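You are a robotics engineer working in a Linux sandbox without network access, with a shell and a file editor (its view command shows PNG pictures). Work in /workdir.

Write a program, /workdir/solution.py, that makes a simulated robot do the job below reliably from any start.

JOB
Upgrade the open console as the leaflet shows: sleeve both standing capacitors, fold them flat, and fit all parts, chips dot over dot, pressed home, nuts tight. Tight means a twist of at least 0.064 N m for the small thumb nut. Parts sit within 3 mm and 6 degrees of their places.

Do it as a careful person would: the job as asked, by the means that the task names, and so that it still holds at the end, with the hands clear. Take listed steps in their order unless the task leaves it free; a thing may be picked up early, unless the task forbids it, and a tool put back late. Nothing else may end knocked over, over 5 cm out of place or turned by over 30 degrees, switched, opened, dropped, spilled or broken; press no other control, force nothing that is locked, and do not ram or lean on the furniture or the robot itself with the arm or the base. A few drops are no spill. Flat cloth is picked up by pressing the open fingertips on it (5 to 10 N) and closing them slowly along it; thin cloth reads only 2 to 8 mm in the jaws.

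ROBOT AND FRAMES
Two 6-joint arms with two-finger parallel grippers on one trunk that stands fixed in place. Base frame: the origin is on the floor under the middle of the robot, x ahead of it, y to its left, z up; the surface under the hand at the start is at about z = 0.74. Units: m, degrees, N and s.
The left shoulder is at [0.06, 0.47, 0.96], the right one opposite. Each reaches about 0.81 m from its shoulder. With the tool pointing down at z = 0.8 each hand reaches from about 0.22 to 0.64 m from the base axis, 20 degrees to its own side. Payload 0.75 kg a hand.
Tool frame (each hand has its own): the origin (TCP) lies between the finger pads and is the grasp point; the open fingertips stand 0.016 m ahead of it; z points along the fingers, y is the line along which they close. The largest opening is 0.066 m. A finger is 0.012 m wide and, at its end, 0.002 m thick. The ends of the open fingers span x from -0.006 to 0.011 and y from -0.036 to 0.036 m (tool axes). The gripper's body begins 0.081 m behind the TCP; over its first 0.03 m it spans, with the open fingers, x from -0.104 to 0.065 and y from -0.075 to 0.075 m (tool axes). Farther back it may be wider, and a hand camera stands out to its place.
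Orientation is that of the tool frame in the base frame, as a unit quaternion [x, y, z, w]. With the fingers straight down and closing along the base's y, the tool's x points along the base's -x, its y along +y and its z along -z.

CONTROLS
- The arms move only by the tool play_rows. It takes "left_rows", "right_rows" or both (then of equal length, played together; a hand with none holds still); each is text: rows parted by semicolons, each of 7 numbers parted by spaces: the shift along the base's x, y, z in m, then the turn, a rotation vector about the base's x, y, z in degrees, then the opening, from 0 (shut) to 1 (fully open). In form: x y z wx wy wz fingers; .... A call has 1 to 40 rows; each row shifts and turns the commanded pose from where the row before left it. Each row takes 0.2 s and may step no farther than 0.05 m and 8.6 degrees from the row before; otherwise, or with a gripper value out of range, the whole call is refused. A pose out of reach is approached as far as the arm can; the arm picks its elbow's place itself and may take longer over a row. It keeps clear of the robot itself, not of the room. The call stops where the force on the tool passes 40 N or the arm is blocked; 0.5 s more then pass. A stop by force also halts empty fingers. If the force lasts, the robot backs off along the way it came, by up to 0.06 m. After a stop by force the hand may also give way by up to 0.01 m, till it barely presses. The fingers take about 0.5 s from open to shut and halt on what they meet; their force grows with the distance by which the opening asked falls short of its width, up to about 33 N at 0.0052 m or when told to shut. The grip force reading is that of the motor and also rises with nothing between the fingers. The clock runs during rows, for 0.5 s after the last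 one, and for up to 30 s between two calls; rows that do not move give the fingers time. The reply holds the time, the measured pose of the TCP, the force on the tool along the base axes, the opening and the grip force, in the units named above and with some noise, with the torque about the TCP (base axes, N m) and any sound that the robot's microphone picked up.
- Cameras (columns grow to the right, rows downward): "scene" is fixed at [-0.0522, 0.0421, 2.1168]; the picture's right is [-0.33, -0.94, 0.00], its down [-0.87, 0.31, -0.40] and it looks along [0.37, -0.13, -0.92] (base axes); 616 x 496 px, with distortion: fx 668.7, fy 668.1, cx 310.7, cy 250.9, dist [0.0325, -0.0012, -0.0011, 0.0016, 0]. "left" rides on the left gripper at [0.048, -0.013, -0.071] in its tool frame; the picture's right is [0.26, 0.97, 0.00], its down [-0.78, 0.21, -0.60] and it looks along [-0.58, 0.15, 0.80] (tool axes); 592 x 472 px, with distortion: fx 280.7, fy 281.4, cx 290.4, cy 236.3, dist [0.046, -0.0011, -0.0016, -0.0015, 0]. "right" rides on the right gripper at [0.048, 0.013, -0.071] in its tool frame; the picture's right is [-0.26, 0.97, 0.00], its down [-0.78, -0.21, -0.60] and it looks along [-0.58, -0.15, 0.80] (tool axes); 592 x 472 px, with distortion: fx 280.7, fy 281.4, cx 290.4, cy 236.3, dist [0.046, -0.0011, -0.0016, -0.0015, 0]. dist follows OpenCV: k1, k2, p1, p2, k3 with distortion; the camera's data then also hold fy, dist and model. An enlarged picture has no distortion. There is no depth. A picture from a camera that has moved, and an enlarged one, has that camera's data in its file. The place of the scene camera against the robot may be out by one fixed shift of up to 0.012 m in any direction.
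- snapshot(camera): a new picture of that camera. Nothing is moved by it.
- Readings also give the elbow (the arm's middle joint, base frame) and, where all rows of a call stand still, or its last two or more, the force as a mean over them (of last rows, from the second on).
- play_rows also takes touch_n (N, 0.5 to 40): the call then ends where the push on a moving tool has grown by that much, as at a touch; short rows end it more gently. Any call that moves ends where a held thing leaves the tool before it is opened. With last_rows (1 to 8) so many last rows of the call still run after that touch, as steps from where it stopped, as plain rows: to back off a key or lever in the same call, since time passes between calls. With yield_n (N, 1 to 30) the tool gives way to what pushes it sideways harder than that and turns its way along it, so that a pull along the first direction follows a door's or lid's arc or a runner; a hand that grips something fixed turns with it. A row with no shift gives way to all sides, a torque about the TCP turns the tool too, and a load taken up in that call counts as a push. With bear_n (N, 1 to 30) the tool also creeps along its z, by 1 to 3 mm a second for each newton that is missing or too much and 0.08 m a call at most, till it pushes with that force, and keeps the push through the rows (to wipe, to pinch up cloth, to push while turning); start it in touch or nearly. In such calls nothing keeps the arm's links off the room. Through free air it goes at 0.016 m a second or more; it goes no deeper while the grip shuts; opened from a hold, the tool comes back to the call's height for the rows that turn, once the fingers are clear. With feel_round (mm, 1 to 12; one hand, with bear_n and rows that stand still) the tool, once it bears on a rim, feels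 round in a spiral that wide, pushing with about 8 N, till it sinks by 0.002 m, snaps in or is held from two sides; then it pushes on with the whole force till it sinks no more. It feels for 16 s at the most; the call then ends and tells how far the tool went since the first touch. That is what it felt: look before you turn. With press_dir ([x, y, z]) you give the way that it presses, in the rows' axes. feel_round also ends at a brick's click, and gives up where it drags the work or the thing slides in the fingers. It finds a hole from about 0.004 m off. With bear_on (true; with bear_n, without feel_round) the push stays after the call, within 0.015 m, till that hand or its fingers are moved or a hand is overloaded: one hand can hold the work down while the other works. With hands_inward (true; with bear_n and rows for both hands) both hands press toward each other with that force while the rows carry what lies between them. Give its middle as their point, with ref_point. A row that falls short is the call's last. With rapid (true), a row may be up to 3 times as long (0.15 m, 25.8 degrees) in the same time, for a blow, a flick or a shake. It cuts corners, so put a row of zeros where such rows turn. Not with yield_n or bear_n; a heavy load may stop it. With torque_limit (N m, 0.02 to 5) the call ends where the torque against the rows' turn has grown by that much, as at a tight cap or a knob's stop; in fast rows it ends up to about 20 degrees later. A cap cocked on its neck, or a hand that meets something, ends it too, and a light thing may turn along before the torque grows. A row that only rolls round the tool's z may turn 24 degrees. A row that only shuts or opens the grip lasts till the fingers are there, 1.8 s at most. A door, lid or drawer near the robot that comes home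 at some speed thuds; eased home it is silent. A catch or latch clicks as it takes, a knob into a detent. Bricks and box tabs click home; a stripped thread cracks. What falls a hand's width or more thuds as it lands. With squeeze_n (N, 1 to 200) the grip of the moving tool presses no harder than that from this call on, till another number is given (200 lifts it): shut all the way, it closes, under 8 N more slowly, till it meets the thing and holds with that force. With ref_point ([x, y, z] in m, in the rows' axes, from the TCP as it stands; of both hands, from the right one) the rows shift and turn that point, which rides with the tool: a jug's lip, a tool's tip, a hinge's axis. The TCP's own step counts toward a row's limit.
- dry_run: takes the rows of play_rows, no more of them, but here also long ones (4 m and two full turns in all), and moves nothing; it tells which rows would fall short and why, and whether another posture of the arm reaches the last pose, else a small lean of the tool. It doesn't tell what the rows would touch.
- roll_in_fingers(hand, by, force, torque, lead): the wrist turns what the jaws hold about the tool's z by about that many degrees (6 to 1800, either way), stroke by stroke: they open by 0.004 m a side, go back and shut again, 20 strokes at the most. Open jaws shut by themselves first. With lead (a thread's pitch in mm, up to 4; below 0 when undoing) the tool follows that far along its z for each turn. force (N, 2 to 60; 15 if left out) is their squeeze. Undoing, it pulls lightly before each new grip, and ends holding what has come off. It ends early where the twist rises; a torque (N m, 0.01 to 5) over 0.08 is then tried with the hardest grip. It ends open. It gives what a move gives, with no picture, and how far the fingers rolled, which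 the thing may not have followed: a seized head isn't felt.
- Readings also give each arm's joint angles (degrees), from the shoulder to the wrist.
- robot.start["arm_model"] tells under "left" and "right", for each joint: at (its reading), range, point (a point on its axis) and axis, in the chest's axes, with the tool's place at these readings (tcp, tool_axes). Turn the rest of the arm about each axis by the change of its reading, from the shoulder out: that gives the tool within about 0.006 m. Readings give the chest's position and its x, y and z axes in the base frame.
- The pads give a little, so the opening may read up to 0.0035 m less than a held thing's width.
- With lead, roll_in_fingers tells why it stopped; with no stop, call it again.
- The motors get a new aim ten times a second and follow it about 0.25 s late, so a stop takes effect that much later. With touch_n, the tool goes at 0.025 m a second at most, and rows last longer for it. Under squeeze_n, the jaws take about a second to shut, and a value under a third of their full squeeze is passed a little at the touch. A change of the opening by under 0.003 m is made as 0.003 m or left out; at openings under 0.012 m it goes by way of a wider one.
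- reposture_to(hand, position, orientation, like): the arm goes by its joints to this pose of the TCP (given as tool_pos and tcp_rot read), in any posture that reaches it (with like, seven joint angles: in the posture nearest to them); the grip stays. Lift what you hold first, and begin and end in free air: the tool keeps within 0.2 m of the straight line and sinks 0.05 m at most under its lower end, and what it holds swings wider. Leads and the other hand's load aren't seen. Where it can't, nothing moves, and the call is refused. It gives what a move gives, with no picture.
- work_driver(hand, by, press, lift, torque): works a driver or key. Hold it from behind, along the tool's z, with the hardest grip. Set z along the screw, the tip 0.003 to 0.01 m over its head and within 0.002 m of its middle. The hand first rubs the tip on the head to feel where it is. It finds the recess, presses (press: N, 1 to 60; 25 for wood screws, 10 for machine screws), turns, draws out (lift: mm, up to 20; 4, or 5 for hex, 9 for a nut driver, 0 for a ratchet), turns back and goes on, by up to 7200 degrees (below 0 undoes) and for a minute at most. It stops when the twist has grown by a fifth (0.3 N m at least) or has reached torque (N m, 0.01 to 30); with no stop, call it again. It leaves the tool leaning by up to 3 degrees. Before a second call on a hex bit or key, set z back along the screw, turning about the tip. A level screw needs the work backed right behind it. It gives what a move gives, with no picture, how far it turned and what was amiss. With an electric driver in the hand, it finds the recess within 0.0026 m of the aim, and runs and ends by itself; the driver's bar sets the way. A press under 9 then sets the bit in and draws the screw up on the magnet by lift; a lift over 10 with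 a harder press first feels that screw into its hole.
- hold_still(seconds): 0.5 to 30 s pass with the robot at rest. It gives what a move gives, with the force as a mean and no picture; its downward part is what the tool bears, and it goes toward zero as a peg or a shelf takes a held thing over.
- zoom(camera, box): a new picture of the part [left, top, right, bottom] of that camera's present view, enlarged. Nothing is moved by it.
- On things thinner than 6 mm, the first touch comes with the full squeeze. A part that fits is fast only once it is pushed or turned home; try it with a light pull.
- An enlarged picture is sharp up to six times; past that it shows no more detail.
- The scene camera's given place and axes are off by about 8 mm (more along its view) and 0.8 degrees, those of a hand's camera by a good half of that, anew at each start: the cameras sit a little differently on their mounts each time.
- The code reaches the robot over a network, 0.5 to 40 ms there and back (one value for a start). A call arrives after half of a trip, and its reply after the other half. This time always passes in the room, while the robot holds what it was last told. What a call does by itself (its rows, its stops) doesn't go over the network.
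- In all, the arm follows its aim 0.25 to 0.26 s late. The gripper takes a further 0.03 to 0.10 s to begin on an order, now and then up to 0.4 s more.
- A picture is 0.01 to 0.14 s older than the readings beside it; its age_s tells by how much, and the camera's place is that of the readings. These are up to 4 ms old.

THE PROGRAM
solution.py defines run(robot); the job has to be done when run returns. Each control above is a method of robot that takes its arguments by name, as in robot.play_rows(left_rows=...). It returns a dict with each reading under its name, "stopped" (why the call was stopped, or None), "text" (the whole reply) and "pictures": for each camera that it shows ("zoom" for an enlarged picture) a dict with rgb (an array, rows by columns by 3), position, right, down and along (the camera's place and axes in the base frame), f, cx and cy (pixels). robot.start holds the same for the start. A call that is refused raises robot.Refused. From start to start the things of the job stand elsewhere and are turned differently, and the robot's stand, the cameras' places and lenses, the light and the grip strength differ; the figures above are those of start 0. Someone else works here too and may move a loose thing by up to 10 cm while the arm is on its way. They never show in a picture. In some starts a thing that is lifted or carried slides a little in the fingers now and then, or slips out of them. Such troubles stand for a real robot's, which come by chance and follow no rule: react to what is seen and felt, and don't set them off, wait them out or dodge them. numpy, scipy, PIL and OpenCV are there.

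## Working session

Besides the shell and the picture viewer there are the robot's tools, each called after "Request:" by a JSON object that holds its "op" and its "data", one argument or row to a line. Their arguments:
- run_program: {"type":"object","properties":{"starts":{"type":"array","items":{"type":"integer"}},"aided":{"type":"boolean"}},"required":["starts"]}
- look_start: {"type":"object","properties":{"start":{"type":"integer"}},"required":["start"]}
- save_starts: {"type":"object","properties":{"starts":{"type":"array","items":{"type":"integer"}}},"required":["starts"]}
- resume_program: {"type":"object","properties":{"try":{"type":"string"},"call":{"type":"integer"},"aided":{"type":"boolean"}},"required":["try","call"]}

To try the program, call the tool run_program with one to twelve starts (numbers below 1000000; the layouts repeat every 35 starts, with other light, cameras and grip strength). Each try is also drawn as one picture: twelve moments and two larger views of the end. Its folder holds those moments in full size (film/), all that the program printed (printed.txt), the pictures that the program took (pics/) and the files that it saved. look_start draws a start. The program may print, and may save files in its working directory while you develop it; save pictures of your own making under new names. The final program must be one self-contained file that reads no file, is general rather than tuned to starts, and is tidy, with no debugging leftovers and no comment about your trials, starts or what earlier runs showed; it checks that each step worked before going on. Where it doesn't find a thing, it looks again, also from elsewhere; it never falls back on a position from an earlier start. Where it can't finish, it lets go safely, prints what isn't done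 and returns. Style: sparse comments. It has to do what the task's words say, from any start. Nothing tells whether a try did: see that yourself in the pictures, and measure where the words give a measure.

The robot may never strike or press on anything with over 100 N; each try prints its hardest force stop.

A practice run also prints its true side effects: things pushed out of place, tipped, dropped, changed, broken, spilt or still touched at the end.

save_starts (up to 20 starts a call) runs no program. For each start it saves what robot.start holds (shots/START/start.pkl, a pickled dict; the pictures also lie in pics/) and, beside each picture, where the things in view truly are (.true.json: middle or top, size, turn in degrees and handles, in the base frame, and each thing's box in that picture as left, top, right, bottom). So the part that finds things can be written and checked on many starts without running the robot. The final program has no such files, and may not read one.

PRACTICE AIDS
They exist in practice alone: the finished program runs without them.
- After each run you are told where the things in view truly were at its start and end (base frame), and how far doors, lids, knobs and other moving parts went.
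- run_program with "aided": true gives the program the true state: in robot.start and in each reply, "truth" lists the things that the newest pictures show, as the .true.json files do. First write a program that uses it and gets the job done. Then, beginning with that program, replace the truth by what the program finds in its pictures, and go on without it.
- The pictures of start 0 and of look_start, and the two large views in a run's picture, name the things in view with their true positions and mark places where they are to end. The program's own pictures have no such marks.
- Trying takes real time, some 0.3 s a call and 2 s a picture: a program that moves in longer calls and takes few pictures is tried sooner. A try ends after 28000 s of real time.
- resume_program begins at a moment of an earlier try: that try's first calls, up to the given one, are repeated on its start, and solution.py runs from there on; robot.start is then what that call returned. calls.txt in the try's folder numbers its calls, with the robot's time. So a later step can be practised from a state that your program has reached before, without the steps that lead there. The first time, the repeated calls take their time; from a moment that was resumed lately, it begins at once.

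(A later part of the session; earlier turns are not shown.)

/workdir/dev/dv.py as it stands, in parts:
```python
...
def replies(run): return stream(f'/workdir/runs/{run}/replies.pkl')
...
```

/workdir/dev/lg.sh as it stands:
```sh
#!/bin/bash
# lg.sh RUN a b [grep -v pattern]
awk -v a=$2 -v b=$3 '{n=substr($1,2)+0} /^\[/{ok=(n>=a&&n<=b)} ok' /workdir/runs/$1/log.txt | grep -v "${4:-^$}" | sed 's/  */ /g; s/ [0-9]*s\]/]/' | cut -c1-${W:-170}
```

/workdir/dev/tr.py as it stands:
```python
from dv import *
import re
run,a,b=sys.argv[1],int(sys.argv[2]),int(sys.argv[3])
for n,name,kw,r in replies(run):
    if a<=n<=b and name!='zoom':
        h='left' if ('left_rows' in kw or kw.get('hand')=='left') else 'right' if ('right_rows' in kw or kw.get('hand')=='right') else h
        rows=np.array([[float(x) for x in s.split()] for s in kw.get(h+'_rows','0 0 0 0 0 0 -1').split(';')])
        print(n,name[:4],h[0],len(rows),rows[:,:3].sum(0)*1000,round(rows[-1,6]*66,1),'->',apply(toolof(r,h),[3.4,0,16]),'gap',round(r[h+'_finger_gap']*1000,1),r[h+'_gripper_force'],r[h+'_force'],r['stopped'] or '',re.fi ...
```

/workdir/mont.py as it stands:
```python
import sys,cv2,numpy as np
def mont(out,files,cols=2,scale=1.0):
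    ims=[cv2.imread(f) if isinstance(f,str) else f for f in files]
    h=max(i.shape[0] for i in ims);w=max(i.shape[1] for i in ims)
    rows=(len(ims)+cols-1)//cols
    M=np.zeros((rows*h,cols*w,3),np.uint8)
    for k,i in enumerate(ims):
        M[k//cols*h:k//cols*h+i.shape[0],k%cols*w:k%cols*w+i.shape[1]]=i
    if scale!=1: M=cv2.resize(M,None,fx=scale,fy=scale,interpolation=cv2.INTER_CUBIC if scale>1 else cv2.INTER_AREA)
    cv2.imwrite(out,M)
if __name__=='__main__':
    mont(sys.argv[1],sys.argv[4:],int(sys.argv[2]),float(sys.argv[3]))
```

```bash
cd /workdir && cat src/b_shape.py
```

```text
from a_base import *


# ---------------------------------------------------------------- shapes and pictures

def corners(lo, hi):
    return np.array([[x, y, z] for x in (lo[0], hi[0]) for y in (lo[1], hi[1]) for z in (lo[2], hi[2])], float)


def lattice(lo, hi, step):
    """Points on the faces of a box."""
    axes = [np.linspace(a, b, int(np.ceil((b - a) / step)) + 1) for a, b in zip(lo, hi)]
    P = np.stack(np.meshgrid(*axes), -1).reshape(-1, 3)
    return P[np.any((P <= np.array(lo) + 1e-6) | (P >= np.array(hi) - 1e-6), 1)]


class Piece:
    """A box or a cylinder; with no thickness along its axis, a marking on a face.

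    tone is +1 where it is brighter than what lies round it, -1 where darker and 0 where either.
    """

    def __init__(self, lo, hi, tone=0, paint=None, axis=2, round_=False, facing=1, weight=1.0, corner=0.0):
        self.lo, self.hi = np.array(lo, float), np.array(hi, float)
        self.tone, self.paint, self.axis, self.round = tone, paint, axis, round_
        self.facing, self.weight, self.corner = facing, weight, corner
        self.flat, self.middle = self.hi[axis] - self.lo[axis] < 1e-6, (self.lo + self.hi) / 2
        self.points = corners(self.lo, self.hi)
        if round_:
            square = (self.points - self.middle) * np.where(np.arange(3) != axis, 0.5 ** 0.5, 1)
            self.points = np.concatenate([square @ rot(np.eye(3)[axis], k * 22.5 * DEG) for k in range(4)]) + self.middle

    def skin(self):
        P = lattice(self.lo, self.hi, 3) - self.middle
        if self.round:
            across = np.arange(3) != self.axis
            P[:, across] *= np.minimum((self.hi - self.middle)[across] / (norm(P[:, across])[:, None] + 1e-9), 1)
        return P + self.middle

    def placed(self, M, weight):
        """A copy, moved by a pose that keeps its sides about parallel to the axes."""
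        R = np.round(M[:3, :3])
        middle, half = apply(M, self.middle), np.abs(R) @ (self.hi - self.lo) / 2
        axis = int(np.argmax(np.abs(R[:, self.axis])))
        return Piece(middle - half, middle + half, self.tone, self.paint, axis, self.round,
                     self.facing * int(R[axis, self.axis]), self.weight * weight, self.corner)


def box(x, y, z, *args, **kw):
    spans = [s if np.ndim(s) else (-s / 2, s / 2) for s in (x, y, z)]
    return Piece([s[0] for s in spans], [s[1] for s in spans], *args, **kw)


def span(middle, size):
    return middle - size / 2, middle + size / 2


def rod(a, b, diameter, ends, *args, axis=2, **kw):
    spans = [span(a, diameter), span(b, diameter)]
    spans.insert(axis, ends if np.ndim(ends) else (ends, ends))
    return box(*spans, *args, axis=axis, round_=True, **kw)


class Shape:
    """Points along the edges of a set of pieces, and which of them an eye sees."""

    def __init__(self, pieces, step=1.5, most=40):
        self.pieces, self.step, self.most = pieces, step, most
        rows = []
        for k, p in enumerate(pieces):
            if p.weight:
                rows += [np.r_[row, k] for row in (self._rims(p) if p.round else self._borders(p))]
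        rows = np.array(rows)
        self.point, self.along, self.face_a, self.face_b = (rows[:, i:i + 3] for i in (0, 3, 6, 9))
        self.owner = rows[:, 12].astype(int)
        self.tone = np.array([p.tone for p in pieces])
        self.weight = np.array([p.weight for p in pieces])
        self.flat = np.array([p.flat for p in pieces])
        self.size = np.array([np.sort(p.hi - p.lo)[1] for p in pieces])
        self.solids = [p for p, size in zip(pieces, self.size) if size > 1.9 and not p.flat]
        self.lo = np.min([p.lo for p in pieces], 0)
        self.hi = np.max([p.hi for p in pieces], 0)

    def _borders(self, p):
        E = np.eye(3)
        for i in range(3):
            j, k = (i + 1) % 3, (i + 2) % 3
            if j == p.axis:
                j, k = k, j
            margin = p.corner if i != p.axis else 0
            length = p.hi[i] - p.lo[i] - 2 * margin
            if length < 0.5:
                continue
            n = int(np.clip(length / self.step, 1, self.most))
            for sj in (-1, 1):
                for sk in ((p.facing,) if p.flat else (-1, 1)):
                    at = p.middle + (sj * E[j] + sk * E[k]) * (p.hi - p.lo) / 2
                    if i == p.axis:
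                        at -= (sj * E[j] + sk * E[k]) * p.corner * 0.2
                    for s in (np.arange(n) + 0.5) / n - 0.5:
                        yield np.r_[at + s * length * E[i], E[i], sk * E[k], sj * E[j]]

    def _rims(self, p):
        E = np.eye(3)
        i, j, k = p.axis, (p.axis + 1) % 3, (p.axis + 2) % 3
        radius = (p.hi[j] - p.lo[j]) / 2
        n = 4 * int(np.clip(np.ceil(1.6 * radius / self.step), 1, 10))
        for si in ((p.facing,) if p.flat else (-1, 1)):
            for a in (np.arange(n) + 0.5) * 2 * np.pi / n:
                out = np.cos(a) * E[j] + np.sin(a) * E[k]
                at = p.middle + si * E[i] * (p.hi - p.lo) / 2 + radius * out
                yield np.r_[at, np.cross(E[i], out), si * E[i], out]

    def hides(self, eye, points, margin=0.0):
        """Which of the points lie behind a solid piece, seen from the eye."""
        hidden = np.zeros(len(points), bool)
        ray = eye - points
        ray[np.abs(ray) < 1e-6] = 1e-6
        start = 0.25 / norm(ray)
        for p in self.solids:
            grow = margin - 0.04
            a, b = (p.lo - grow - points) / ray, (p.hi + grow - points) / ray
            near, far = np.minimum(a, b), np.maximum(a, b)
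            enter = np.maximum(np.maximum(near[:, 0], near[:, 1]), np.maximum(near[:, 2], start))
            leave = np.minimum(np.minimum(far[:, 0], far[:, 1]), np.minimum(far[:, 2], 1))
            hit = enter < leave
            if p.round and hit.any():
                across = [i for i in range(3) if i != p.axis]
                o, d = (points[hit] - p.middle)[:, across], ray[hit][:, across]
                t = np.clip(-np.sum(o * d, 1) / np.sum(d * d, 1), enter[hit], leave[hit])
                hit[hit] = norm(o + t[:, None] * d) < (p.hi - p.lo)[across[0]] / 2 + grow
            hidden |= hit
        return hidden

    def edges(self, eye, keep=None):
        """Seen edge points: place, direction, way out of the piece, tone, weight, size and piece."""
        ray = unit(eye - self.point)
        a, b = np.sum(ray * self.face_a, 1), np.sum(ray * self.face_b, 1)
        flat = self.flat[self.owner]
        seen = np.where(flat, a > 0.2, np.maximum(a, b) > 0.02)
        crease = ~flat & (np.minimum(a, b) > 0.02)
        out = np.where((flat | (a > b))[:, None], self.face_b, self.face_a)
        parts = [(self.point[seen], self.along[seen], out[seen], crease[seen], self.owner[seen])]
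        for k, p in enumerate(self.pieces):
            if p.round and not p.flat and p.weight:
                axis, middle = np.eye(3)[p.axis], p.middle
                length, radius = (p.hi - p.lo) @ axis, (p.hi - p.lo)[p.axis - 1] / 2
                to_eye = (eye - middle) * (1 - axis)
                c = radius / (norm(to_eye) + 1e-9)
                if c < 0.9:
                    n = max(1, int(length / self.step))
                    run = ((np.arange(n) + 0.5) / n - 0.5)[:, None] * length * axis + middle
                    for side in (-1, 1):
                        o = c * unit(to_eye) + side * np.sqrt(1 - c * c) * np.cross(axis, unit(to_eye))
                        parts.append((run + radius * o, np.tile(axis, (n, 1)), np.tile(o, (n, 1)),
                                      np.zeros(n, bool), np.full(n, k)))
        P, along, out, crease, owner = (np.concatenate(c) for c in zip(*parts))
        use = np.arange(len(P)) if keep is None else np.flatnonzero(keep(P))
        use = use[~self.hides(eye, P[use])]
        crease, owner = crease[use], owner[use]
        return (P[use], along[use], out[use], np.where(crease, 0, self.tone[owner]),
                self.weight[owner] * np.where(crease, 0.35, 1), self.size[owner], owner)


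class View:
    """A picture without distortion, with the camera's pose and a mask of what is in the way."""

    def __init__(self, picture, camera):
        self.rgb = np.asarray(picture['rgb'])
        self.f, self.middle = picture['f'], np.array([picture['cx'], picture['cy']])
        self.camera = camera
        self.blocked = np.zeros(self.rgb.shape[:2], np.uint8)
        self._soft = {}

    def soft(self, sigma):
        sigma = 2 ** (round(2 * np.log2(max(sigma, 0.7))) / 2)
        if sigma not in self._soft:
            self._soft[sigma] = cv2.GaussianBlur(self.rgb.astype(np.float32), (0, 0), sigma)
        return self._soft[sigma]

    def shrunk(self, share):
        rgb = cv2.resize(self.rgb, None, fx=share, fy=share, interpolation=cv2.INTER_AREA)
        cx, cy = (self.middle + 0.5) * share - 0.5
        small = View({'rgb': rgb, 'f': self.f * share, 'cx': cx, 'cy': cy}, self.camera)
        small.blocked = cv2.resize(self.blocked, rgb.shape[1::-1], interpolation=cv2.INTER_NEAREST)
        return small

    def pixel(self, c):
        return c[..., :2] / np.maximum(c[..., 2:], 1.0) * self.f + self.middle

    def project(self, P):
        return self.pixel(apply(inv(self.camera), P))

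    def rays(self, u):
        flat = (np.asarray(u, float) - self.middle) / self.f
        return np.concatenate([flat, np.ones_like(flat[..., :1])], -1) @ self.camera[:3, :3].T

    def on_level(self, u, z):
        d, eye = self.rays(u), self.camera[:3, 3]
        return eye + d * (z - eye[2]) / np.minimum(d[..., 2:], -0.05)

    def fill(self, canvas, M, points, value, corner=(0, 0)):
        """Paints the outline of a convex body onto a canvas that starts at the given pixel."""
        c = (apply(M, points) - self.camera[:3, 3]) @ self.camera[:3, :3]
        if c[:, 2].min() < 10:
            a, b = c[c[:, 2] >= 10][:, None], c[c[:, 2] < 10]
            c = np.r_[a[:, 0], (a + (b - a) * (a[..., 2:] - 10) / (a - b)[..., 2:]).reshape(-1, 3)]
        if len(c):
            u = np.round(8 * (self.pixel(c) - corner)).astype(np.int32)
            cv2.fillConvexPoly(canvas, cv2.convexHull(u), value, cv2.LINE_8, 3)

    def free(self, u, border=3):
        h, w = self.blocked.shape
        x, y = u[..., 0], u[..., 1]
        inside = (x > border) & (x < w - 1 - border) & (y > border) & (y < h - 1 - border)
        return inside & (self.blocked[np.clip(y, 0, h - 1).astype(int), np.clip(x, 0, w - 1).astype(int)] == 0)


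def sample(image, u):
    u = u.astype(np.float32)
    return cv2.remap(image, u[..., 0], u[..., 1], cv2.INTER_LINEAR, borderMode=cv2.BORDER_REPLICATE)


def project_edges(view, local, P, along, out):
    """Pixels of edge points and their outward normals in the picture; local is the shape's pose in the camera."""
    c = apply(local, P)
    u = view.pixel(c)
    t = unit(view.pixel(c + 0.1 * along @ local[:3, :3].T) - u)
    n = np.c_[t[:, 1], -t[:, 0]]
    n *= np.where(np.sum((view.pixel(c + 0.1 * out @ local[:3, :3].T) - u) * n, 1) < 0, -1, 1)[:, None]
    return c, u, n


def find_steps(view, u, n, tone, stride, reach=6):
    """Offsets along n, in pixels, and strengths of the three clearest steps in colour near each point."""
    d = np.arange(-reach - 2, reach + 3) * stride
    line = u[:, None] + d[None, :, None] * n[:, None]
    aside = 1.3 * stride * np.c_[n[:, 1], -n[:, 0]][:, None]
    image = view.soft(0.7 * stride)
    v = (sample(image, line) + sample(image, line + aside) + sample(image, line - aside)) / 3
    g = v[:, :-2] - v[:, 2:]
    size = np.sqrt(np.mean(g * g, 2))
    mean = (v[:, :-2] + v[:, 2:]) / 2
    contrast = np.sqrt(np.mean((g / (0.7 * mean + 0.3 * mean.mean(2, keepdims=True) + 14)) ** 2, 2))[:, 1:-1]
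    contrast *= np.where(g[:, 1:-1].sum(2) * tone[:, None] < 0, 0.2, 1)
    a, b, c = size[:, :-2], size[:, 1:-1], size[:, 2:]
    strength = np.where((b >= a) & (b > c), contrast ** 2 / (contrast ** 2 + 0.09 ** 2), 0)
    offset = d[2:-2] + stride * 0.5 * (a - c) / np.minimum(a - 2 * b + c, -1e-6)
    rank = np.argsort(-strength * (1 + contrast), 1)[:, :3]
    return np.take_along_axis(offset, rank, 1), np.take_along_axis(strength, rank, 1)


class Fit:
    def __init__(self, M, score=0.0, seen=0.0, info=None):
        self.pose, self.score, self.seen = M, score, seen
        self.info = np.zeros((6, 6)) if info is None else info


def stiffness(mm, degrees):
    """Information matrix of a pose that is known to so many mm and degrees."""
    return np.diag(1 / np.r_[np.broadcast_to(mm, 3), np.broadcast_to(degrees, 3) * DEG] ** 2)


def fit_edges(shape, view, M, reach, prior=None, anchor=None, finest=1.0, screens=()):
    """Moves the pose M until the shape's edges lie on the picture's, searching within reach pixels at first.

    prior (in the shape's axes) holds the pose near anchor. screens are (shape, pose) that may hide it.
    """
    anchor = M if anchor is None else anchor
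    prior = stiffness(30, 30) if prior is None else prior
    to_camera = inv(view.camera)
    strides = [max(reach / 6, finest)]
    while strides[-1] > finest:
        strides.append(max(strides[-1] / 1.8, finest))
    result = Fit(M)
    for stride in [strides[0]] + strides + [finest]:
        local = to_camera @ M
        P, along, out, tone, weight, size, owner = shape.edges(
            inv(local)[:3, 3], lambda P: view.free(view.pixel(apply(local, P))))
        c, u, n = project_edges(view, local, P, along, out)
        use = size * view.f / c[:, 2] > (2.5 * stride if stride > finest else 1.0)
        for other, place in screens:
            use &= ~other.hides(apply(inv(place), view.camera[:3, 3]), apply(inv(place) @ M, P), 0.5)
        if use.sum() < 8:
            return Fit(M)
        P, tone, weight, c, u, n, owner = (v[use] for v in (P, tone, weight, c, u, n, owner))
        offset, strength = find_steps(view, u, n, tone, stride)
        pull = np.c_[n, -np.sum(n * c[:, :2], 1) / c[:, 2]] * view.f / c[:, 2:] @ local[:3, :3]
        J = np.c_[pull, np.cross(P, pull)]
        off_anchor, x = untwist(inv(anchor) @ M), np.zeros(6)
        for sigma in np.array([3.5, 2.5, 1.7, 1.2, 0.9]) * stride:
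            w = strength * np.exp(-0.5 * ((offset - (J @ x)[:, None]) / sigma) ** 2)
            total = w.sum(1) + 1e-9
            trust = weight * total / (total + 0.15) / (3 * stride) ** 2
            info = J.T * trust @ J
            x = np.linalg.solve(info + prior, J.T @ (trust * np.sum(w * offset, 1) / total) - prior @ off_anchor)
        M = M @ twist(x)
        support = np.max(strength * np.exp(-0.5 * ((offset - (J @ x)[:, None]) / (1.2 * stride)) ** 2), 1)
        result = Fit(M, weight @ support / weight.sum(), weight.sum(), info)
    return result


class Matcher:
    """Slides outlines over a coarse map of a picture's steps in colour."""

    WAYS = 16

    def __init__(self, view, stride, pad=60):
        self.view, self.stride = view, max(stride, 1.0)
        h, w = view.blocked.shape
        grid = np.stack(np.meshgrid(np.arange(w / self.stride), np.arange(h / self.stride)), -1) * self.stride
        image = sample(view.soft(0.6 * self.stride), grid)
        mean = cv2.blur(image, (3, 3))
        scale = 0.7 * mean + 0.3 * mean.mean(2, keepdims=True) + 14
        gx, gy = (cv2.Sobel(image, cv2.CV_32F, *d, ksize=3, scale=0.25) / scale for d in ((1, 0), (0, 1)))
        xx, xy, yy = np.mean(gx * gx, 2), np.mean(gx * gy, 2), np.mean(gy * gy, 2)
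        free, total, (dx, dy) = view.free(grid), xx + yy + 1e-9, (gx.sum(2), gy.sum(2))
        self.pad, (h, w) = pad, free.shape
        self.maps = np.full((3, self.WAYS, h + 2 * pad, w + 2 * pad), 0.2, np.float32)
        inner = self.maps[..., pad:pad + h, pad:pad + w]
        for k in range(self.WAYS // 2):
            c, s = float(np.cos(2 * np.pi * k / self.WAYS)), float(np.sin(2 * np.pi * k / self.WAYS))
            square = c * c * xx + 2 * c * s * xy + s * s * yy
            step = np.where(free, square / (square + 0.1 ** 2) * np.square(square / total), 0.25)
            weak, falls = np.where(free, 0.2 * step, step), c * dx + s * dy < 0
            for tone, seen in enumerate((np.where(falls, weak, step), step, np.where(falls, step, weak))):
                inner[tone, k] = inner[2 - tone, k + self.WAYS // 2] = seen

    def way(self, n):
        return np.round(np.arctan2(n[..., 1], n[..., 0]) / (2 * np.pi) * self.WAYS).astype(int) % self.WAYS

    def support(self, u, n, tone):
        at = np.clip(np.round(u / self.stride).astype(int) + self.pad, 0, np.array(self.maps.shape[:1:-1]) - 1)
        return self.maps[tone + 1, self.way(n), at[..., 1], at[..., 0]]

    def match(self, shape, M, radius, level=True):
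        """The best place for the shape within radius of M, and its score; level keeps its height."""
        view = self.view
        local = inv(view.camera) @ M
        P, along, out, tone, weight, size, _ = shape.edges(inv(local)[:3, 3])
        c, u, n = project_edges(view, local, P, along, out)
        middle = apply(M, (shape.lo + shape.hi) / 2)
        depth = max(apply(inv(view.camera), middle)[2], 10)
        use = size * view.f / depth > 1.5 * self.stride
        r = int(np.clip(radius * view.f / depth / self.stride, 1, self.pad // 2 - 1))
        if use.sum() < 6:
            return 0.0, M
        h, w = self.maps.shape[2:]
        at = np.clip(np.round(u[use] / self.stride).astype(int) + self.pad, r, [w - 1 - r, h - 1 - r])
        first = (((tone[use] + 1) * self.WAYS + self.way(n[use])) * h + at[:, 1]) * w + at[:, 0]
        dy, dx = np.mgrid[-r:r + 1, -r:r + 1].reshape(2, -1)
        score = weight[use] @ self.maps.ravel()[first[:, None] + dy * w + dx] / weight[use].sum()
        k = np.argmax(score * (1 - 0.1 * (dx * dx + dy * dy) / r ** 2))
        u = view.project(middle) + self.stride * np.array([dx[k], dy[k]])
        there = view.on_level(u, middle[2]) if level else view.camera[:3, 3] + depth * view.rays(u)
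        return score[k], shift(there - middle) @ M


def track(shape, view, M, radius, prior, turns=(0,), screens=(), level=True, grain=0.8):
    """Finds a shape that lies within radius of M, turned about the vertical by about one of the given angles."""
    middle = apply(M, (shape.lo + shape.hi) / 2)
    matcher = Matcher(view, max(grain, radius / 25) * view.f / max(apply(inv(view.camera), middle)[2], 50))
    found = [matcher.match(shape, shift(middle) @ pose(rot(EZ, t * DEG)) @ shift(-middle) @ M, radius, level) for t in turns]
    return fit_edges(shape, view, max(found, key=lambda f: f[0])[1], 2.5 * matcher.stride, prior, screens=screens)
```

```bash
cd /workdir && cat src/e_room.py dev/spy.py dev/dv.py dev/aid.py dev/ed.py build.py; ls runs | tail -12
```

```text
from d_arm import *


# ---------------------------------------------------------------- room for the hand

def finger_points(levels, step):
    rings = []
    for z in levels:
        d = TIP - z
        lo, hi = (-2 - 0.364 * d, 0.09 * d, z), (8.8 + 0.2 * d + 0.5 * max(d - 50, 0), min(2 + 0.44 * d, 32), z)
        P = lattice(lo, hi, step)
        rings.append(P[np.any((P <= lo)[:, :2] | (P >= hi)[:, :2], 1)])
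    return np.concatenate(rings)


FINGER_END = finger_points((16, 13, 9, 5, 0, -5, -10, -16), 3.2)
FINGER_ROOT = finger_points((-24, -34, -44, -56, -70), 11)
HAND_BODY = np.concatenate([lattice((-38, -75, -111), (38, 75, -79), 16), lattice((-106, -24, -140), (-45, 24, -93), 16),
                            lattice((38, -28, -95), (62, 28, -66), 16), lattice((-42, -42, -240), (42, 42, -130), 45)])


class Terrain:
    """Heights over the table, on a grid of one millimetre."""

    ORIGIN, SIZE = np.array([100, -760]), (850, 1460)

    def __init__(self, level):
        self.fine = np.full(self.SIZE, level, np.float32) if np.isscalar(level) else level.copy()
        self._wide = None

    def raise_to(self, points, height):
        hull = cv2.convexHull(np.round((points[:, :2] - self.ORIGIN)[:, ::-1]).astype(np.int32))
        (x0, y0), (x1, y1) = np.maximum(hull.min((0, 1)), 0), np.maximum(hull.max((0, 1)) + 1, 0)
        patch = self.fine[y0:y1, x0:x1]
        if patch.size:
            np.maximum(patch, cv2.fillConvexPoly(np.zeros_like(patch), hull - [x0, y0], float(height)), out=patch)
        self._wide = None

    def add(self, pieces, M):
        for p in pieces:
            if not p.flat:
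                P = apply(M, p.points)
                self.raise_to(P, P[:, 2].max())

    def height(self, P, wide=False):
        if wide and self._wide is None:
            self._wide = cv2.dilate(self.fine, np.ones((17, 17), np.uint8))
        i = np.clip((P[..., 0] - self.ORIGIN[0] + 0.5).astype(int), 0, self.SIZE[0] - 1)
        j = np.clip((P[..., 1] - self.ORIGIN[1] + 0.5).astype(int), 0, self.SIZE[1] - 1)
        return (self._wide if wide else self.fine)[i, j]

    def over(self, tools, points, wide):
        """How high above the terrain the lowest of the points stands, for each tool pose."""
        lowest, points = np.zeros(len(tools)), np.c_[points, np.ones(len(points))].astype(np.float32)
        for k in range(0, len(tools), 200):
            P = points @ np.swapaxes(tools[k:k + 200, :3], 1, 2).astype(np.float32)
            lowest[k:k + 200] = np.min(P[..., 2] - self.height(P, wide), 1)
        return lowest

    def body_room(self, tools, gap):
        return self.over(tools, np.concatenate([HAND_BODY] + both_fingers(FINGER_ROOT, gap)), True)

    def tip_room(self, tools, gap, wide=False):
        return self.over(tools, np.concatenate(both_fingers(FINGER_END[::3 if wide else 1], gap)), wide)

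    def room(self, tools, gap, load=None):
        room = np.minimum(self.body_room(tools, gap), self.tip_room(tools, gap, True))
        return room if load is None else np.minimum(room, self.over(tools, load, True))


def poses(R, p):
    M = np.zeros((len(R), 4, 4))
    M[:, :3, :3], M[:, :3, 3], M[:, 3, 3] = R, p, 1
    return M


def hand_turns(leans, headings=12, rolls=18):
    """Orientations of a hand that points down, or leans by one of the given angles."""
    out = [rot([np.cos(a), np.sin(a), 0], lean * DEG) @ spin(2, np.arange(rolls) * 2 * np.pi / rolls) @ rot(EY, np.pi)
           for lean in leans for a in np.arange(headings if lean else 1) * 2 * np.pi / headings]
    return np.concatenate(out)


def effort(q, since):
    return np.max(np.abs(q - since) * [1.5, 1.5, 1, 1, 1, 1], -1)


def travel(arm, q, terrain, load=None):
    """Moves by the joints to q, over everything in between."""
    up, home = np.array([0, -1, 0, 0, 1, 0]), np.array([0, -8, 100, 0, 85, 0]) * DEG

    def leg(a, b, step):
        return np.linspace(a, b, int(np.max(np.abs(b - a)) / (step * DEG)) + 2)[1:]

    def room(qs, land=terrain):
        return land.room(np.array([arm.tool_at(x) for x in qs]), max(arm.gap, arm.opening), load)

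    def rows(a, b):
        tools = [arm.chain.tool(x) for x in [a, *leg(a, b, 3)]]
        steps = np.array([apart(A, B) for A, B in zip(tools, tools[1:])]) / [46, 8 * DEG]
        return np.linspace(a, b, int(steps.max() * len(steps)) + 2)[1:]

    if not arm.reaches(q, -3.5 * DEG):
        raise Trouble('out of reach')
    if arm.adrift and room([arm.q])[0] > 22:
        arm.repose(arm.q)
    ends = room([arm.goal, q])
    short = effort(q, arm.goal) < 12 * DEG
    needs = min(ends[0] - 2, 10), min(ends.min() - 2, 12) if short else 24, min(ends[1] - 2, 10)
    lands = terrain, terrain if short else Terrain(np.maximum(terrain.fine, FLOOR + 16)), terrain
    best = np.inf, None
    for draw_in, lift in itertools.product((0, 0.3, 0.7), np.array([0, 2.5, 5, 8, 12, 17, 24]) * DEG):
        a, b = (np.clip(x + lift * up, np.minimum(LOWEST, x), np.maximum(HIGHEST, x)) for x in (arm.goal, q))
        c, d = (x + draw_in * (home - x) * [0, 1, 1, 0, 1, 0] for x in (a, b))
        stops = arm.goal, a, c, d, b, q
        legs = [(x, y, k) for x, y, k in zip(stops, stops[1:], (0, 1, 1, 1, 2)) if np.any(x != y)]
        lack = sum(np.clip(needs[k] - room(leg(x, y, 2), lands[k]), 0, 40).sum() for x, y, k in legs)
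        if lack < best[0]:
            best = lack, legs
        if lack == 0:
            break
    spy.log('tight travel', best[0], ends) if best[0] else None  #dev
    if best[0] > 400:
        raise Trouble('no free way for the arm')
    ways = [rows(x, y) for x, y, _ in best[1]]
    arm.through([x for way in ways for x in (*way, way[-1])] or [q])


def viewpoints(arm, point, distance, terrain, load=None, pixel=(0.0, -0.42)):
    """Joint poses that show the point clear of the fingers, and how far from straight down each looks."""
    R = hand_turns((0, 10, 20, 30, 42))
    ray = arm.mount[:3, :3] @ unit(np.r_[pixel, 1])
    tools = poses(R, point - R @ (arm.mount[:3, 3] + distance * ray))
    q = arm.solve(tools)
    good = np.flatnonzero(arm.reaches(q, 2 * DEG) & (np.abs(q[:, 3]) < 70 * DEG))
    good = good[terrain.room(tools[good], JAWS, load) > 14] if len(good) else good
    return q[good], R[good] @ ray
import pickle,time,os,numpy as np,cv2
class Spy:
    """counts calls, gathers truth, logs replies"""
    def __init__(s,robot):
        s._r=robot;s.start=robot.start;s.Refused=robot.Refused;s.n=0;s.truth=[];s.t=0
        s.f=open('replies.pkl','wb');s._keep('start',{},robot.start)
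    def _keep(s,name,kw,r):
        for t in r.get('truth') or []:
            s.truth=[o for o in s.truth if o['name']!=t['name'] or (np.linalg.norm(np.subtract(o['centre'],t['centre']))>0.008 and any(k in t['name'] for k in('sleeve','spacer','nut','static','capac')))]+[t]
        s.t=r.get('t',s.t)
        d={k:v for k,v in r.items() if k!='pictures'};d['pictures']={c:{k:v for k,v in p.items() if k!='rgb'} for c,p in (r.get('pictures') or {}).items()}
        pickle.dump((s.n,name,kw,d),s.f);s.f.flush()
    def __getattr__(s,name):
        def call(**kw):
            s.n+=1
            r=getattr(s._r,name)(**kw);s._keep(name,kw,r);return r
        return call
S=None
def start(robot):
    global S,F,V
    S=Spy(robot);F=open('log.txt','w');V=open('views.pkl','wb');np.set_printoptions(precision=2,suppress=True,linewidth=200);return S
def log(*a):
    if S is None: print(*a);return
    print(f'[{S.n} {S.t:.0f}s]',*[round(float(x),2) if isinstance(x,(float,np.floating)) else x for x in a],file=F,flush=True)
def keep(view,arm,**kw):
    if S is None: return
    view.n=S.n
    pickle.dump(dict(n=S.n,side=arm.side,cam=view.camera,mount=arm.mount,gap=arm.gap,f=view.f,cx=view.middle[0],cy=view.middle[1],**kw),V);V.flush()
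def state(tag,**kw):
    if S is not None: pickle.dump(dict(n=S.n,tag=tag,**kw),V);V.flush()
def show(view,tag,*items):
    if S is None: return
    from a_base import inv,apply
    im=np.ascontiguousarray((255*(view.rgb[...,::-1]/255.)**.75).astype(np.uint8))
    for (shape,M),col in zip(items,[(0,255,255),(255,0,255),(0,0,255)]+[(255,255,0)]*50):
        L=inv(view.camera)@M
        for u in view.pixel(apply(L,shape.edges(inv(L)[:3,3])[0])):
            if np.abs(u).max()<3000: cv2.circle(im,tuple((u*16).astype(int)),14,col,-1,cv2.LINE_AA,4)
    cv2.putText(im,f'{getattr(view,"n",S.n)} {tag}',(4,16),0,0.55,(0,255,255),2)
    os.makedirs('dbg',exist_ok=True);cv2.imwrite(f'dbg/{getattr(view,"n",S.n):04d}_{tag.split()[0]}.jpg',im,[1,85])
def crash():
    import traceback;log('CRASH',traceback.format_exc())
def cpu():
    import resource;return f'cpu {time.process_time():.0f} s, {resource.getrusage(0).ru_maxrss//1024} MB'
import sys; sys.path[:0]=['/workdir/src','/workdir/dev','/workdir']
from b_shape import *
import pickle
from mont import mont
def load(run): return pickle.load(open(f'/workdir/runs/{run}/rec.pkl','rb'))
def camera_of(p):
    u,_,v=np.linalg.svd(np.array([p['right'],p['down'],p['along']]).T)
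    return pose(u@v,np.array(p['position'])*1000)
def truthB(tr):
    t=[t for t in tr if t['name']=='open console'][0]
    return pose(rot(EZ,t['yaw']*DEG),[t['centre'][0]*1000,t['centre'][1]*1000,745])
def draw(view,shape,M,label=None,im=None,col=(0,255,255),scale=1):
    if im is None:
        im=np.ascontiguousarray(view.rgb[...,::-1]).copy()
        if scale!=1: im=cv2.resize(im,None,fx=scale,fy=scale,interpolation=cv2.INTER_CUBIC)
    L=inv(view.camera)@M
    P=shape.edges(inv(L)[:3,3])[0]
    for u in view.pixel(apply(L,P)):
        if np.abs(u).max()<3000: cv2.circle(im,tuple((((u+.5)*scale-.5)*16).astype(int)),12,col,-1,cv2.LINE_AA,4)
    if label is not None: cv2.putText(im,str(label),(4,16),0,0.55,(0,255,255),2)
    return im
from scipy.spatial.transform import Rotation as Ro
def toolof(r,h): return pose(Ro.from_quat(r[h+'_tcp_rot']).as_matrix(),np.array(r[h+'_tool_pos'])*1000)
np.set_printoptions(precision=2,suppress=True,linewidth=170)
def stream(path):
    out=[];f=open(path,'rb')
    while True:
        try: out.append(pickle.load(f))
        except EOFError: return out
def replies(run): return stream(f'/workdir/runs/{run}/replies.pkl')
def views(run): return stream(f'/workdir/runs/{run}/views.pkl')
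import glob,functools,os
@functools.lru_cache(None)
def picfiles(run):
    calls=[int(l.split()[0]) for l in open(f'/workdir/runs/{run}/calls.txt') if l.split()[-1]=='zoom']
    files=sorted(glob.glob(f'/workdir/runs/{run}/pics/*_zoom.png'),key=lambda f:int(os.path.basename(f).split('_')[0]))
    return dict(zip(calls,files))
def view_of(run,d):
    from c_hand import block_fingers
    rgb=cv2.imread(picfiles(run)[d['n']])[...,::-1]
    v=View(dict(rgb=np.ascontiguousarray(rgb),f=d['f'],cx=d['cx'],cy=d['cy']),d['cam']);block_fingers(v,d['mount'],d['gap']);v.n=d['n'];return v
import sys; sys.path[:0]=['/workdir/dev','/workdir/src']
from h_plan import *
import json,pickle
NAMES={'shrink sleeve':SLEEVE,'boot chip':BOOT,'static memory chip':MEMORY,'nylon spacer':SPACER,'upgrade card':CARD,'small thumb nut':NUT,'graphics chip':GRAPHICS,'modulator lid':LID,'heat sink':SINK,'jack block':JACK,'cartridge guide':GUIDE}
def guesses(t):
    k=NAMES[t['name']];c=np.array(t['centre'])*1000;tl=t['tilt']*DEG
    Rs=[rot(EZ,t['yaw']*DEG)] if tl==0 else [rot(EZ,(t['yaw']+d)*DEG)@rot(ax,s*tl) for d in(0,90,180,270) for ax in(EX,EY) for s in(-1,1)]
    return [pose(R,c-R@k.middle) for R in Rs]
def offline(s,drag=(0,0)):
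    class R: start=pickle.load(open(f'/workdir/shots/{s}/start.pkl','rb'))
    b=Eyes(R);T={}
    for c in('scene','left','right'):
        for t in json.load(open(f'/workdir/shots/{s}/pics/000_{c}.true.json'))['things']: T[t['name'],tuple(t['centre'])]=t
    for t in T.values():
        if t['name'] in NAMES:
            k=NAMES[t['name']];G=guesses(t)
            if k is JACK and t['tilt']: G=[M for M in G if (M[2,0]>.9 if t['tilt']==90 else M[2,0]<-.3)] or G
            elif t['tilt']==90 and k is not SLEEVE: G=[M for M in G if abs(M[2,1])>.9]
            b.loose.append(Part(k,G[0]));b.loose[-1].t=t
            if k is LID: b.tray=shift(*(np.array(t['centre'][:2])*1000-[65,295]),FLOOR)
        elif 'console' in t['name']: b.console=pose(rot(EZ,t['yaw']*DEG),np.r_[np.array(t['centre'][:2])*1000+drag,FLOOR])
    b.surveyed=True;b.mat=b.tray
    return b
def sub(f,a,b,n=1):
    f=f if '/' in f else '/workdir/src/'+f
    s=open(f).read();assert s.count(a)>=1,(f,'missing',a);assert n==0 or s.count(a)==n,(f,s.count(a),a);open(f,'w').write(s.replace(a,b))
def cut(f,a,b,new=''):
    """replace from the start of a up to (not including) b"""
    f=f if '/' in f else '/workdir/src/'+f
    s=open(f).read();assert s.count(a)==1,(f,s.count(a),a);i=s.index(a);j=len(s) if b is None else s.index(b,i+len(a));open(f,'w').write(s[:i]+new+s[j:])
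"""python3 build.py dev|final"""
import sys,glob,re,shutil,time,os
mode=sys.argv[1];out=[]
for f in sorted(glob.glob('/workdir/src/?_*.py')):
    t=open(f).read()
    t=re.sub(r'^from [a-z]_\w+ import \*\n+','',t,flags=re.M)
    if mode=='final': t=''.join(l for l in t.splitlines(True) if not l.rstrip().endswith('#dev'))
    else: t=t.replace('import spy  #dev',"import sys; sys.path[:0] = ['/workdir/dev', '/workdir/src']; import spy")
    out.append(t.strip('\n'))
head=open('/workdir/src/head.txt').read()
open('/workdir/solution.py','w').write(head+'\n\n\n'.join(out)+'\n')
os.makedirs('/workdir/old/builds',exist_ok=True);shutil.copy('/workdir/solution.py',time.strftime(f'/workdir/old/builds/%d_%H%M_{mode}.py'))
011_start188
011_start192
011_start210
011_start216
011_start39
011_start50
011_start84
011_start86
012_start0
012_start13
012_start2
012_start5
```

```bash
cd /workdir && python3 - <<'E'
import sys; sys.path[:0]=['dev']
from dv import *
for run in ['012_start13','012_start5','012_start0','012_start2']:
    for n,name,kw,d in replies(run):
        if d.get('stopped'): print(run,n,name,repr(d['stopped']),d['left_finger_gap'],d['right_finger_gap'])
E
grep -n "nut\|left thumb\|seen at" runs/012_start13/log.txt | sed -n 1,40p | cut -c1-200; grep -c . runs/012_start0/log.txt; grep "seen at\|left thumb" runs/012_start0/log.txt runs/012_start2/log.txt | cut -c1-150
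```

```text
012_start13 1142 play_rows 'stopped in row 2 (right hand): the held thing left the tool; the commanded pose is now the measured one' 0.0448 0.0008
012_start13 1245 play_rows 'stopped in row 6 (right hand): the held thing left the tool; the commanded pose is now the measured one' 0.0448 0.0
012_start13 1277 play_rows 'stopped in row 2 (right hand): the force on the tool passed its limit at 40 N (the readings are from after the stop); the commanded pose is now the measured one' 0.0448 0.0129
012_start13 1383 play_rows 'stopped in row 10 (right hand): the held thing left the tool; the commanded pose is now the measured one' 0.0448 0.0
012_start13 1547 play_rows 'stopped in row 13 (left hand): the held thing left the tool; the commanded pose is now the measured one' 0.0 0.0661
34:    thumb nut [ 518.2  -327.19  751.38] up 1.00 worth 303 like 1.49 False 
35:    thumb nut [ 358.15 -471.6   746.42] up 1.00 worth 280 like 1.42 False 
194:[373 638s] seen at [0.63 0.61 0.89]
235:[422 716s] seen at [-0.43  3.11  0.67]
260:[451 742s] seen at [-0.65  1.18  0.85]
583:[995 1632s] seen at [-0.01  0.28 -0.67]
588:[1004 1650s] confirm spacer 0.82 [-0.23  0.07 -0.47  0.04  0.84  0.02] own 142.48 0.86 [('spacer', 236), ('thumb nut', 54)] True
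592:[1010 1668s] confirm spacer 0.87 [-0.14  0.12  0.39  0.15 -0.11 -6.01] own 289.43 1.74 [('spacer', 289), ('thumb nut', 60)] False
625:[1047 1713s] seen at [-0.23  0.63 -1.59]
655:[1090 1768s] plan thumb nut right final 0.64 0.19 0.17 0.29 tip [-3.    0.    5.12] z [ 0.13  0.   -0.99] y [0. 1. 0.]
656:[1093 1777s] confirm thumb nut 0.56 [-0.55 -0.17  0.84  0.56  1.5  -6.05] own 278.12 1.31 [('thumb nut', 271), ('thumb nut', 45), ('thumb nut', 63)] False
657:[1096 1781s] refit thumb nut 0.45 [-0.19  0.21  0.25  0.23  0.76 -0.01]
673:[1115 1803s] left thumb nut 5.27
676:[1121 1810s] seen at [-1.36  6.46 19.48]
688:[1138 1832s] left thumb nut 3.7
691:[1151 1848s] study thumb nut [478.17 -31.83 765.  ]
692:[1151 1848s] look round thumb nut [478.17 -31.83 803.96]
693:[1160 1865s] plan thumb nut right final 1.36 0.19 0.4 0.77 tip [-3.43  0.    8.06] z [ 0.26  0.   -0.97] y [0. 1. 0.]
694:[1163 1880s] confirm thumb nut 0.56 [-1.24 -0.08  0.87 -0.08  0.71 -6.  ] own 335.56 1.54 [('thumb nut', 329), ('thumb nut', 331), ('thumb nut', 77), ('thumb nut', 118), ('thumb nut', 123)] False
695:[1166 1883s] refit thumb nut 0.44 [-0.1   0.32  0.38  0.23 -0.13 -0.01]
714:[1188 1915s] left thumb nut 8.29
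716:[1193 1920s] TROUBLE the thumb nut has turned in the fingers
721:[1205 1936s] plan thumb nut right final 0.73 0.3 0.17 0.26 tip [3.   0.   5.12] z [-0.13  0.   -0.99] y [-0. -1. -0.]
722:[1208 1942s] confirm thumb nut 0.54 [-0.71  2.63  1.96  0.13 -0.19 -5.94] own 5.9 0.21 [] False
723:[1211 1945s] refit thumb nut 0.37 [ 0.88  0.06  1.42  0.71 -0.72  0.05]
738:[1233 1974s] plan thumb nut right final 0.56 0.15 0.17 0.24 tip [-3.    0.    5.12] z [ 0.13  0.   -0.99] y [0. 1. 0.]
739:[1236 1980s] confirm thumb nut 0.56 [-0.1  -0.35  0.83  0.18  0.85  6.  ] own 257.37 1.21 [('thumb nut', 250), ('thumb nut', 61)] False
740:[1239 1983s] refit thumb nut 0.46 [-0.55  0.38  0.54  0.43  0.57 -0.01]
748:[1252 2001s] study thumb nut [403.22  -8.68 765.  ]
749:[1252 2001s] look round thumb nut [403.22  -8.68 814.47]
750:[1255 2006s] plan thumb nut right final 0.64 0.22 0.17 0.24 tip [-3.    0.    5.12] z [ 0.13  0.   -0.99] y [0. 1. 0.]
751:[1258 2018s] confirm thumb nut 0.55 [-1.45  0.57 -0.07 -0.17  1.09 -5.99] own 285.03 1.34 [('thumb nut', 265), ('thumb nut', 63)] False
752:[1261 2021s] refit thumb nut 0.43 [-0.56  0.28  0.75  0.21  1.13  0.01]
770:[1293 2060s] plan thumb nut right final 0.72 0.22 0.16 0.34 tip [-3.99  0.    6.64] z [-0.26  0.   -0.97] y [0. 1. 0.]
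771:[1296 2072s] confirm thumb nut 0.65 [-0.9  -1.04 -0.91 -0.15 -0.49 -0.  ] own 327.24 1.72 [('thumb nut', 330), ('thumb nut', 141)] False
772:[1299 2075s] refit thumb nut 0.4 [ 0.39  0.06 -0.37 -0.08 -0.62  0.  ]
793:[1322 2100s] left thumb nut 0.17
796:[1328 2108s] seen at [0.86 6.85 9.7 ]
811:[1348 2133s] left thumb nut 0.02
814:[1354 2141s] seen at [5.7  8.13 8.76]
862
runs/012_start0/log.txt:[335 568s] seen at [-1.36 -1.83  0.22]
runs/012_start0/log.txt:[381 632s] seen at [-1.03 -0.84  0.35]
runs/012_start0/log.txt:[663 1027s] seen at [ 0.19 -0.28 -1.41]
runs/012_start0/log.txt:[708 1089s] seen at [ 0.39 -0.19 -1.78]
runs/012_start0/log.txt:[777 1177s] left thumb nut 4.82
runs/012_start0/log.txt:[783 1184s] seen at [0.35 0.09 3.93]
runs/012_start0/log.txt:[907 1386s] left thumb nut 4.47
runs/012_start0/log.txt:[913 1392s] seen at [1.01 0.03 5.09]
runs/012_start0/log.txt:[1143 1730s] seen at [ 0.22 -0.65 -0.04]
runs/012_start0/log.txt:[1328 1995s] seen at [ 0.55 -0.37 -0.05]
runs/012_start2/log.txt:[257 438s] seen at [-0.61  0.17  0.48]
runs/012_start2/log.txt:[362 626s] seen at [-0.21  0.47  0.42]
runs/012_start2/log.txt:[613 1020s] seen at [-0.33 -0.   -0.29]
runs/012_start2/log.txt:[656 1074s] seen at [-0.05  0.65 -0.1 ]
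runs/012_start2/log.txt:[724 1166s] left thumb nut 3.88
runs/012_start2/log.txt:[730 1173s] seen at [ 0.06 -1.11  1.66]
runs/012_start2/log.txt:[849 1357s] left thumb nut 4.0
runs/012_start2/log.txt:[855 1364s] seen at [ 0.2  -0.04  3.03]
runs/012_start2/log.txt:[1089 1709s] seen at [-0.49  0.62 -0.33]
runs/012_start2/log.txt:[1169 1811s] seen at [-0.32  0.36  0.24]
```

```bash
cd /workdir && python3 dev/tr.py 012_start13 1108 1146 | cut -c1-200; python3 dev/tr.py 012_start13 1376 1386 | cut -c1-200; dev/lg.sh 012_start13 1355 1392 | cut -c1-170
```

```text
1376 play r 14 [-0.03 -0.08 -1.99] 0.0 -> [468.41 -38.2  782.47] gap 16.0 16.5 [-1.8, -2.0, 0.1]  
1377 play r 2 [-0.32  0.58  2.13] 0.0 -> [468.41 -38.2  782.47] gap 16.0 16.1 [-0.8, 0.1, -2.1]  
1378 play r 2 [ 1.71  2.45 17.79] 0.0 -> [467.73 -38.51 782.43] gap 15.6 16.4 [9.9, 13.2, -9.7]  
1379 hold r 1 [0. 0. 0.] -66.0 -> [467.52 -38.6  782.53] gap 15.6 16.2 [9.8, 13.1, -10.0]  
1381 play r 2 [ -2.34  -3.06 -17.66] 0.0 -> [467.61 -38.55 782.43] gap 15.6 16.3 [3.8, 8.3, 1.5]  
1382 play r 2 [ 1.64  2.22 24.57] 0.0 -> [465.62 -39.27 782.94] gap 15.6 15.7 [10.8, 15.3, -13.1]  
1383 play r 38 [ -1.87  -2.54 -15.06] 0.0 -> [465.16 -43.98 817.5 ] gap 0.0 7.8 [-2.3, -4.0, 0.4] stopped in row 10 (right hand): the held thing left the tool; the commanded pose is now the measured o
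1384 repo r 1 [0. 0. 0.] -66.0 -> [464.96 -44.51 817.5 ] gap 0.0 7.3 [-2.6, -4.7, -1.1]  
1385 play r 13 [  6.34 -31.92 121.71] 66.0 -> [465.79 -66.27 926.7 ] gap 66.1 0.0 [-1.9, -0.3, -5.1]  
1386 hold r 1 [0. 0. 0.] -66.0 -> [465.89 -66.37 926.8 ] gap 66.1 0.0 [-0.5, 0.1, -5.1]  
[1359] slid 0.35 0.55 [ 2.93 0.41 -4.16 0.18 -0.05 -0.67]
[1359] held 0.55 65.55 [0. 0. 0. 0. 0. 0.] 12.9
[1361] held 0.91 63.2 [ 0.11 0.01 0.05 0.08 -0.1 0.08] 12.9
[1361] console 0.75 406.81 [ 0.29 0.18 0.28 0.06 -0.18 -0.14]
[1364] held 0.92 61.5 [ 0.14 -0. 0.1 0.1 0.17 0.14] 12.9
[1364] console 0.75 428.79 [-0.07 -0.27 -0.06 0.04 -0.17 0. ]
[1366] descend 2.5 [0.22 0.58 0.92]
[1367] descend 2.5 [0.32 0.63 0.57]
[1368] descend 2.5 [0.28 0.61 0.38]
[1369] feel 6.5 [-0.09 1.05 7.01] 0.0 2.5
[1370] feel 4.5 [-0.58 0.39 4.92] 0.0 4.2
[1371] feel 2.5 [-0.65 0.04 3.46] 0.0 3.5
[1372] feel 0.5 [-0.14 0.19 2.13] 0.0 4.9
[1373] feel -1.5 [-0.02 0.19 2.16] 2.03 8.0
[1374] feel -3.5 [0.07 0.29 2.08] 3.95 9.4
[1374] left thumb nut 2.08
[1380] held 0.42 72.85 [-1.74 0.24 -0.46 0.17 0.04 -0.47] 15.6
[1380] console 0.72 512.97 [ 0.34 -0.85 0.1 -0.35 0.27 0.23]
[1380] seen at [2.88 1.37 3.68]
[1383] TROUBLE stopped in row 10 (right hand): the held thing left the tool; the commanded pose is now the measured one
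[1387] console 0.8 1340.35 [-0. 0. -0.39 -0.22 0.2 0. ]
[1390] study thumb nut [473.04 -40.02 765. ]
[1390] look round thumb nut [473.04 -40.02 826.66]Traceback (most recent call last):
  File "/workdir/dev/tr.py", line 6, in <module>
    h='left' if ('left_rows' in kw or kw.get('hand')=='left') else 'right' if ('right_rows' in kw or kw.get('hand')=='right') else h
                                                                                                                                   ^
NameError: name 'h' is not defined
```

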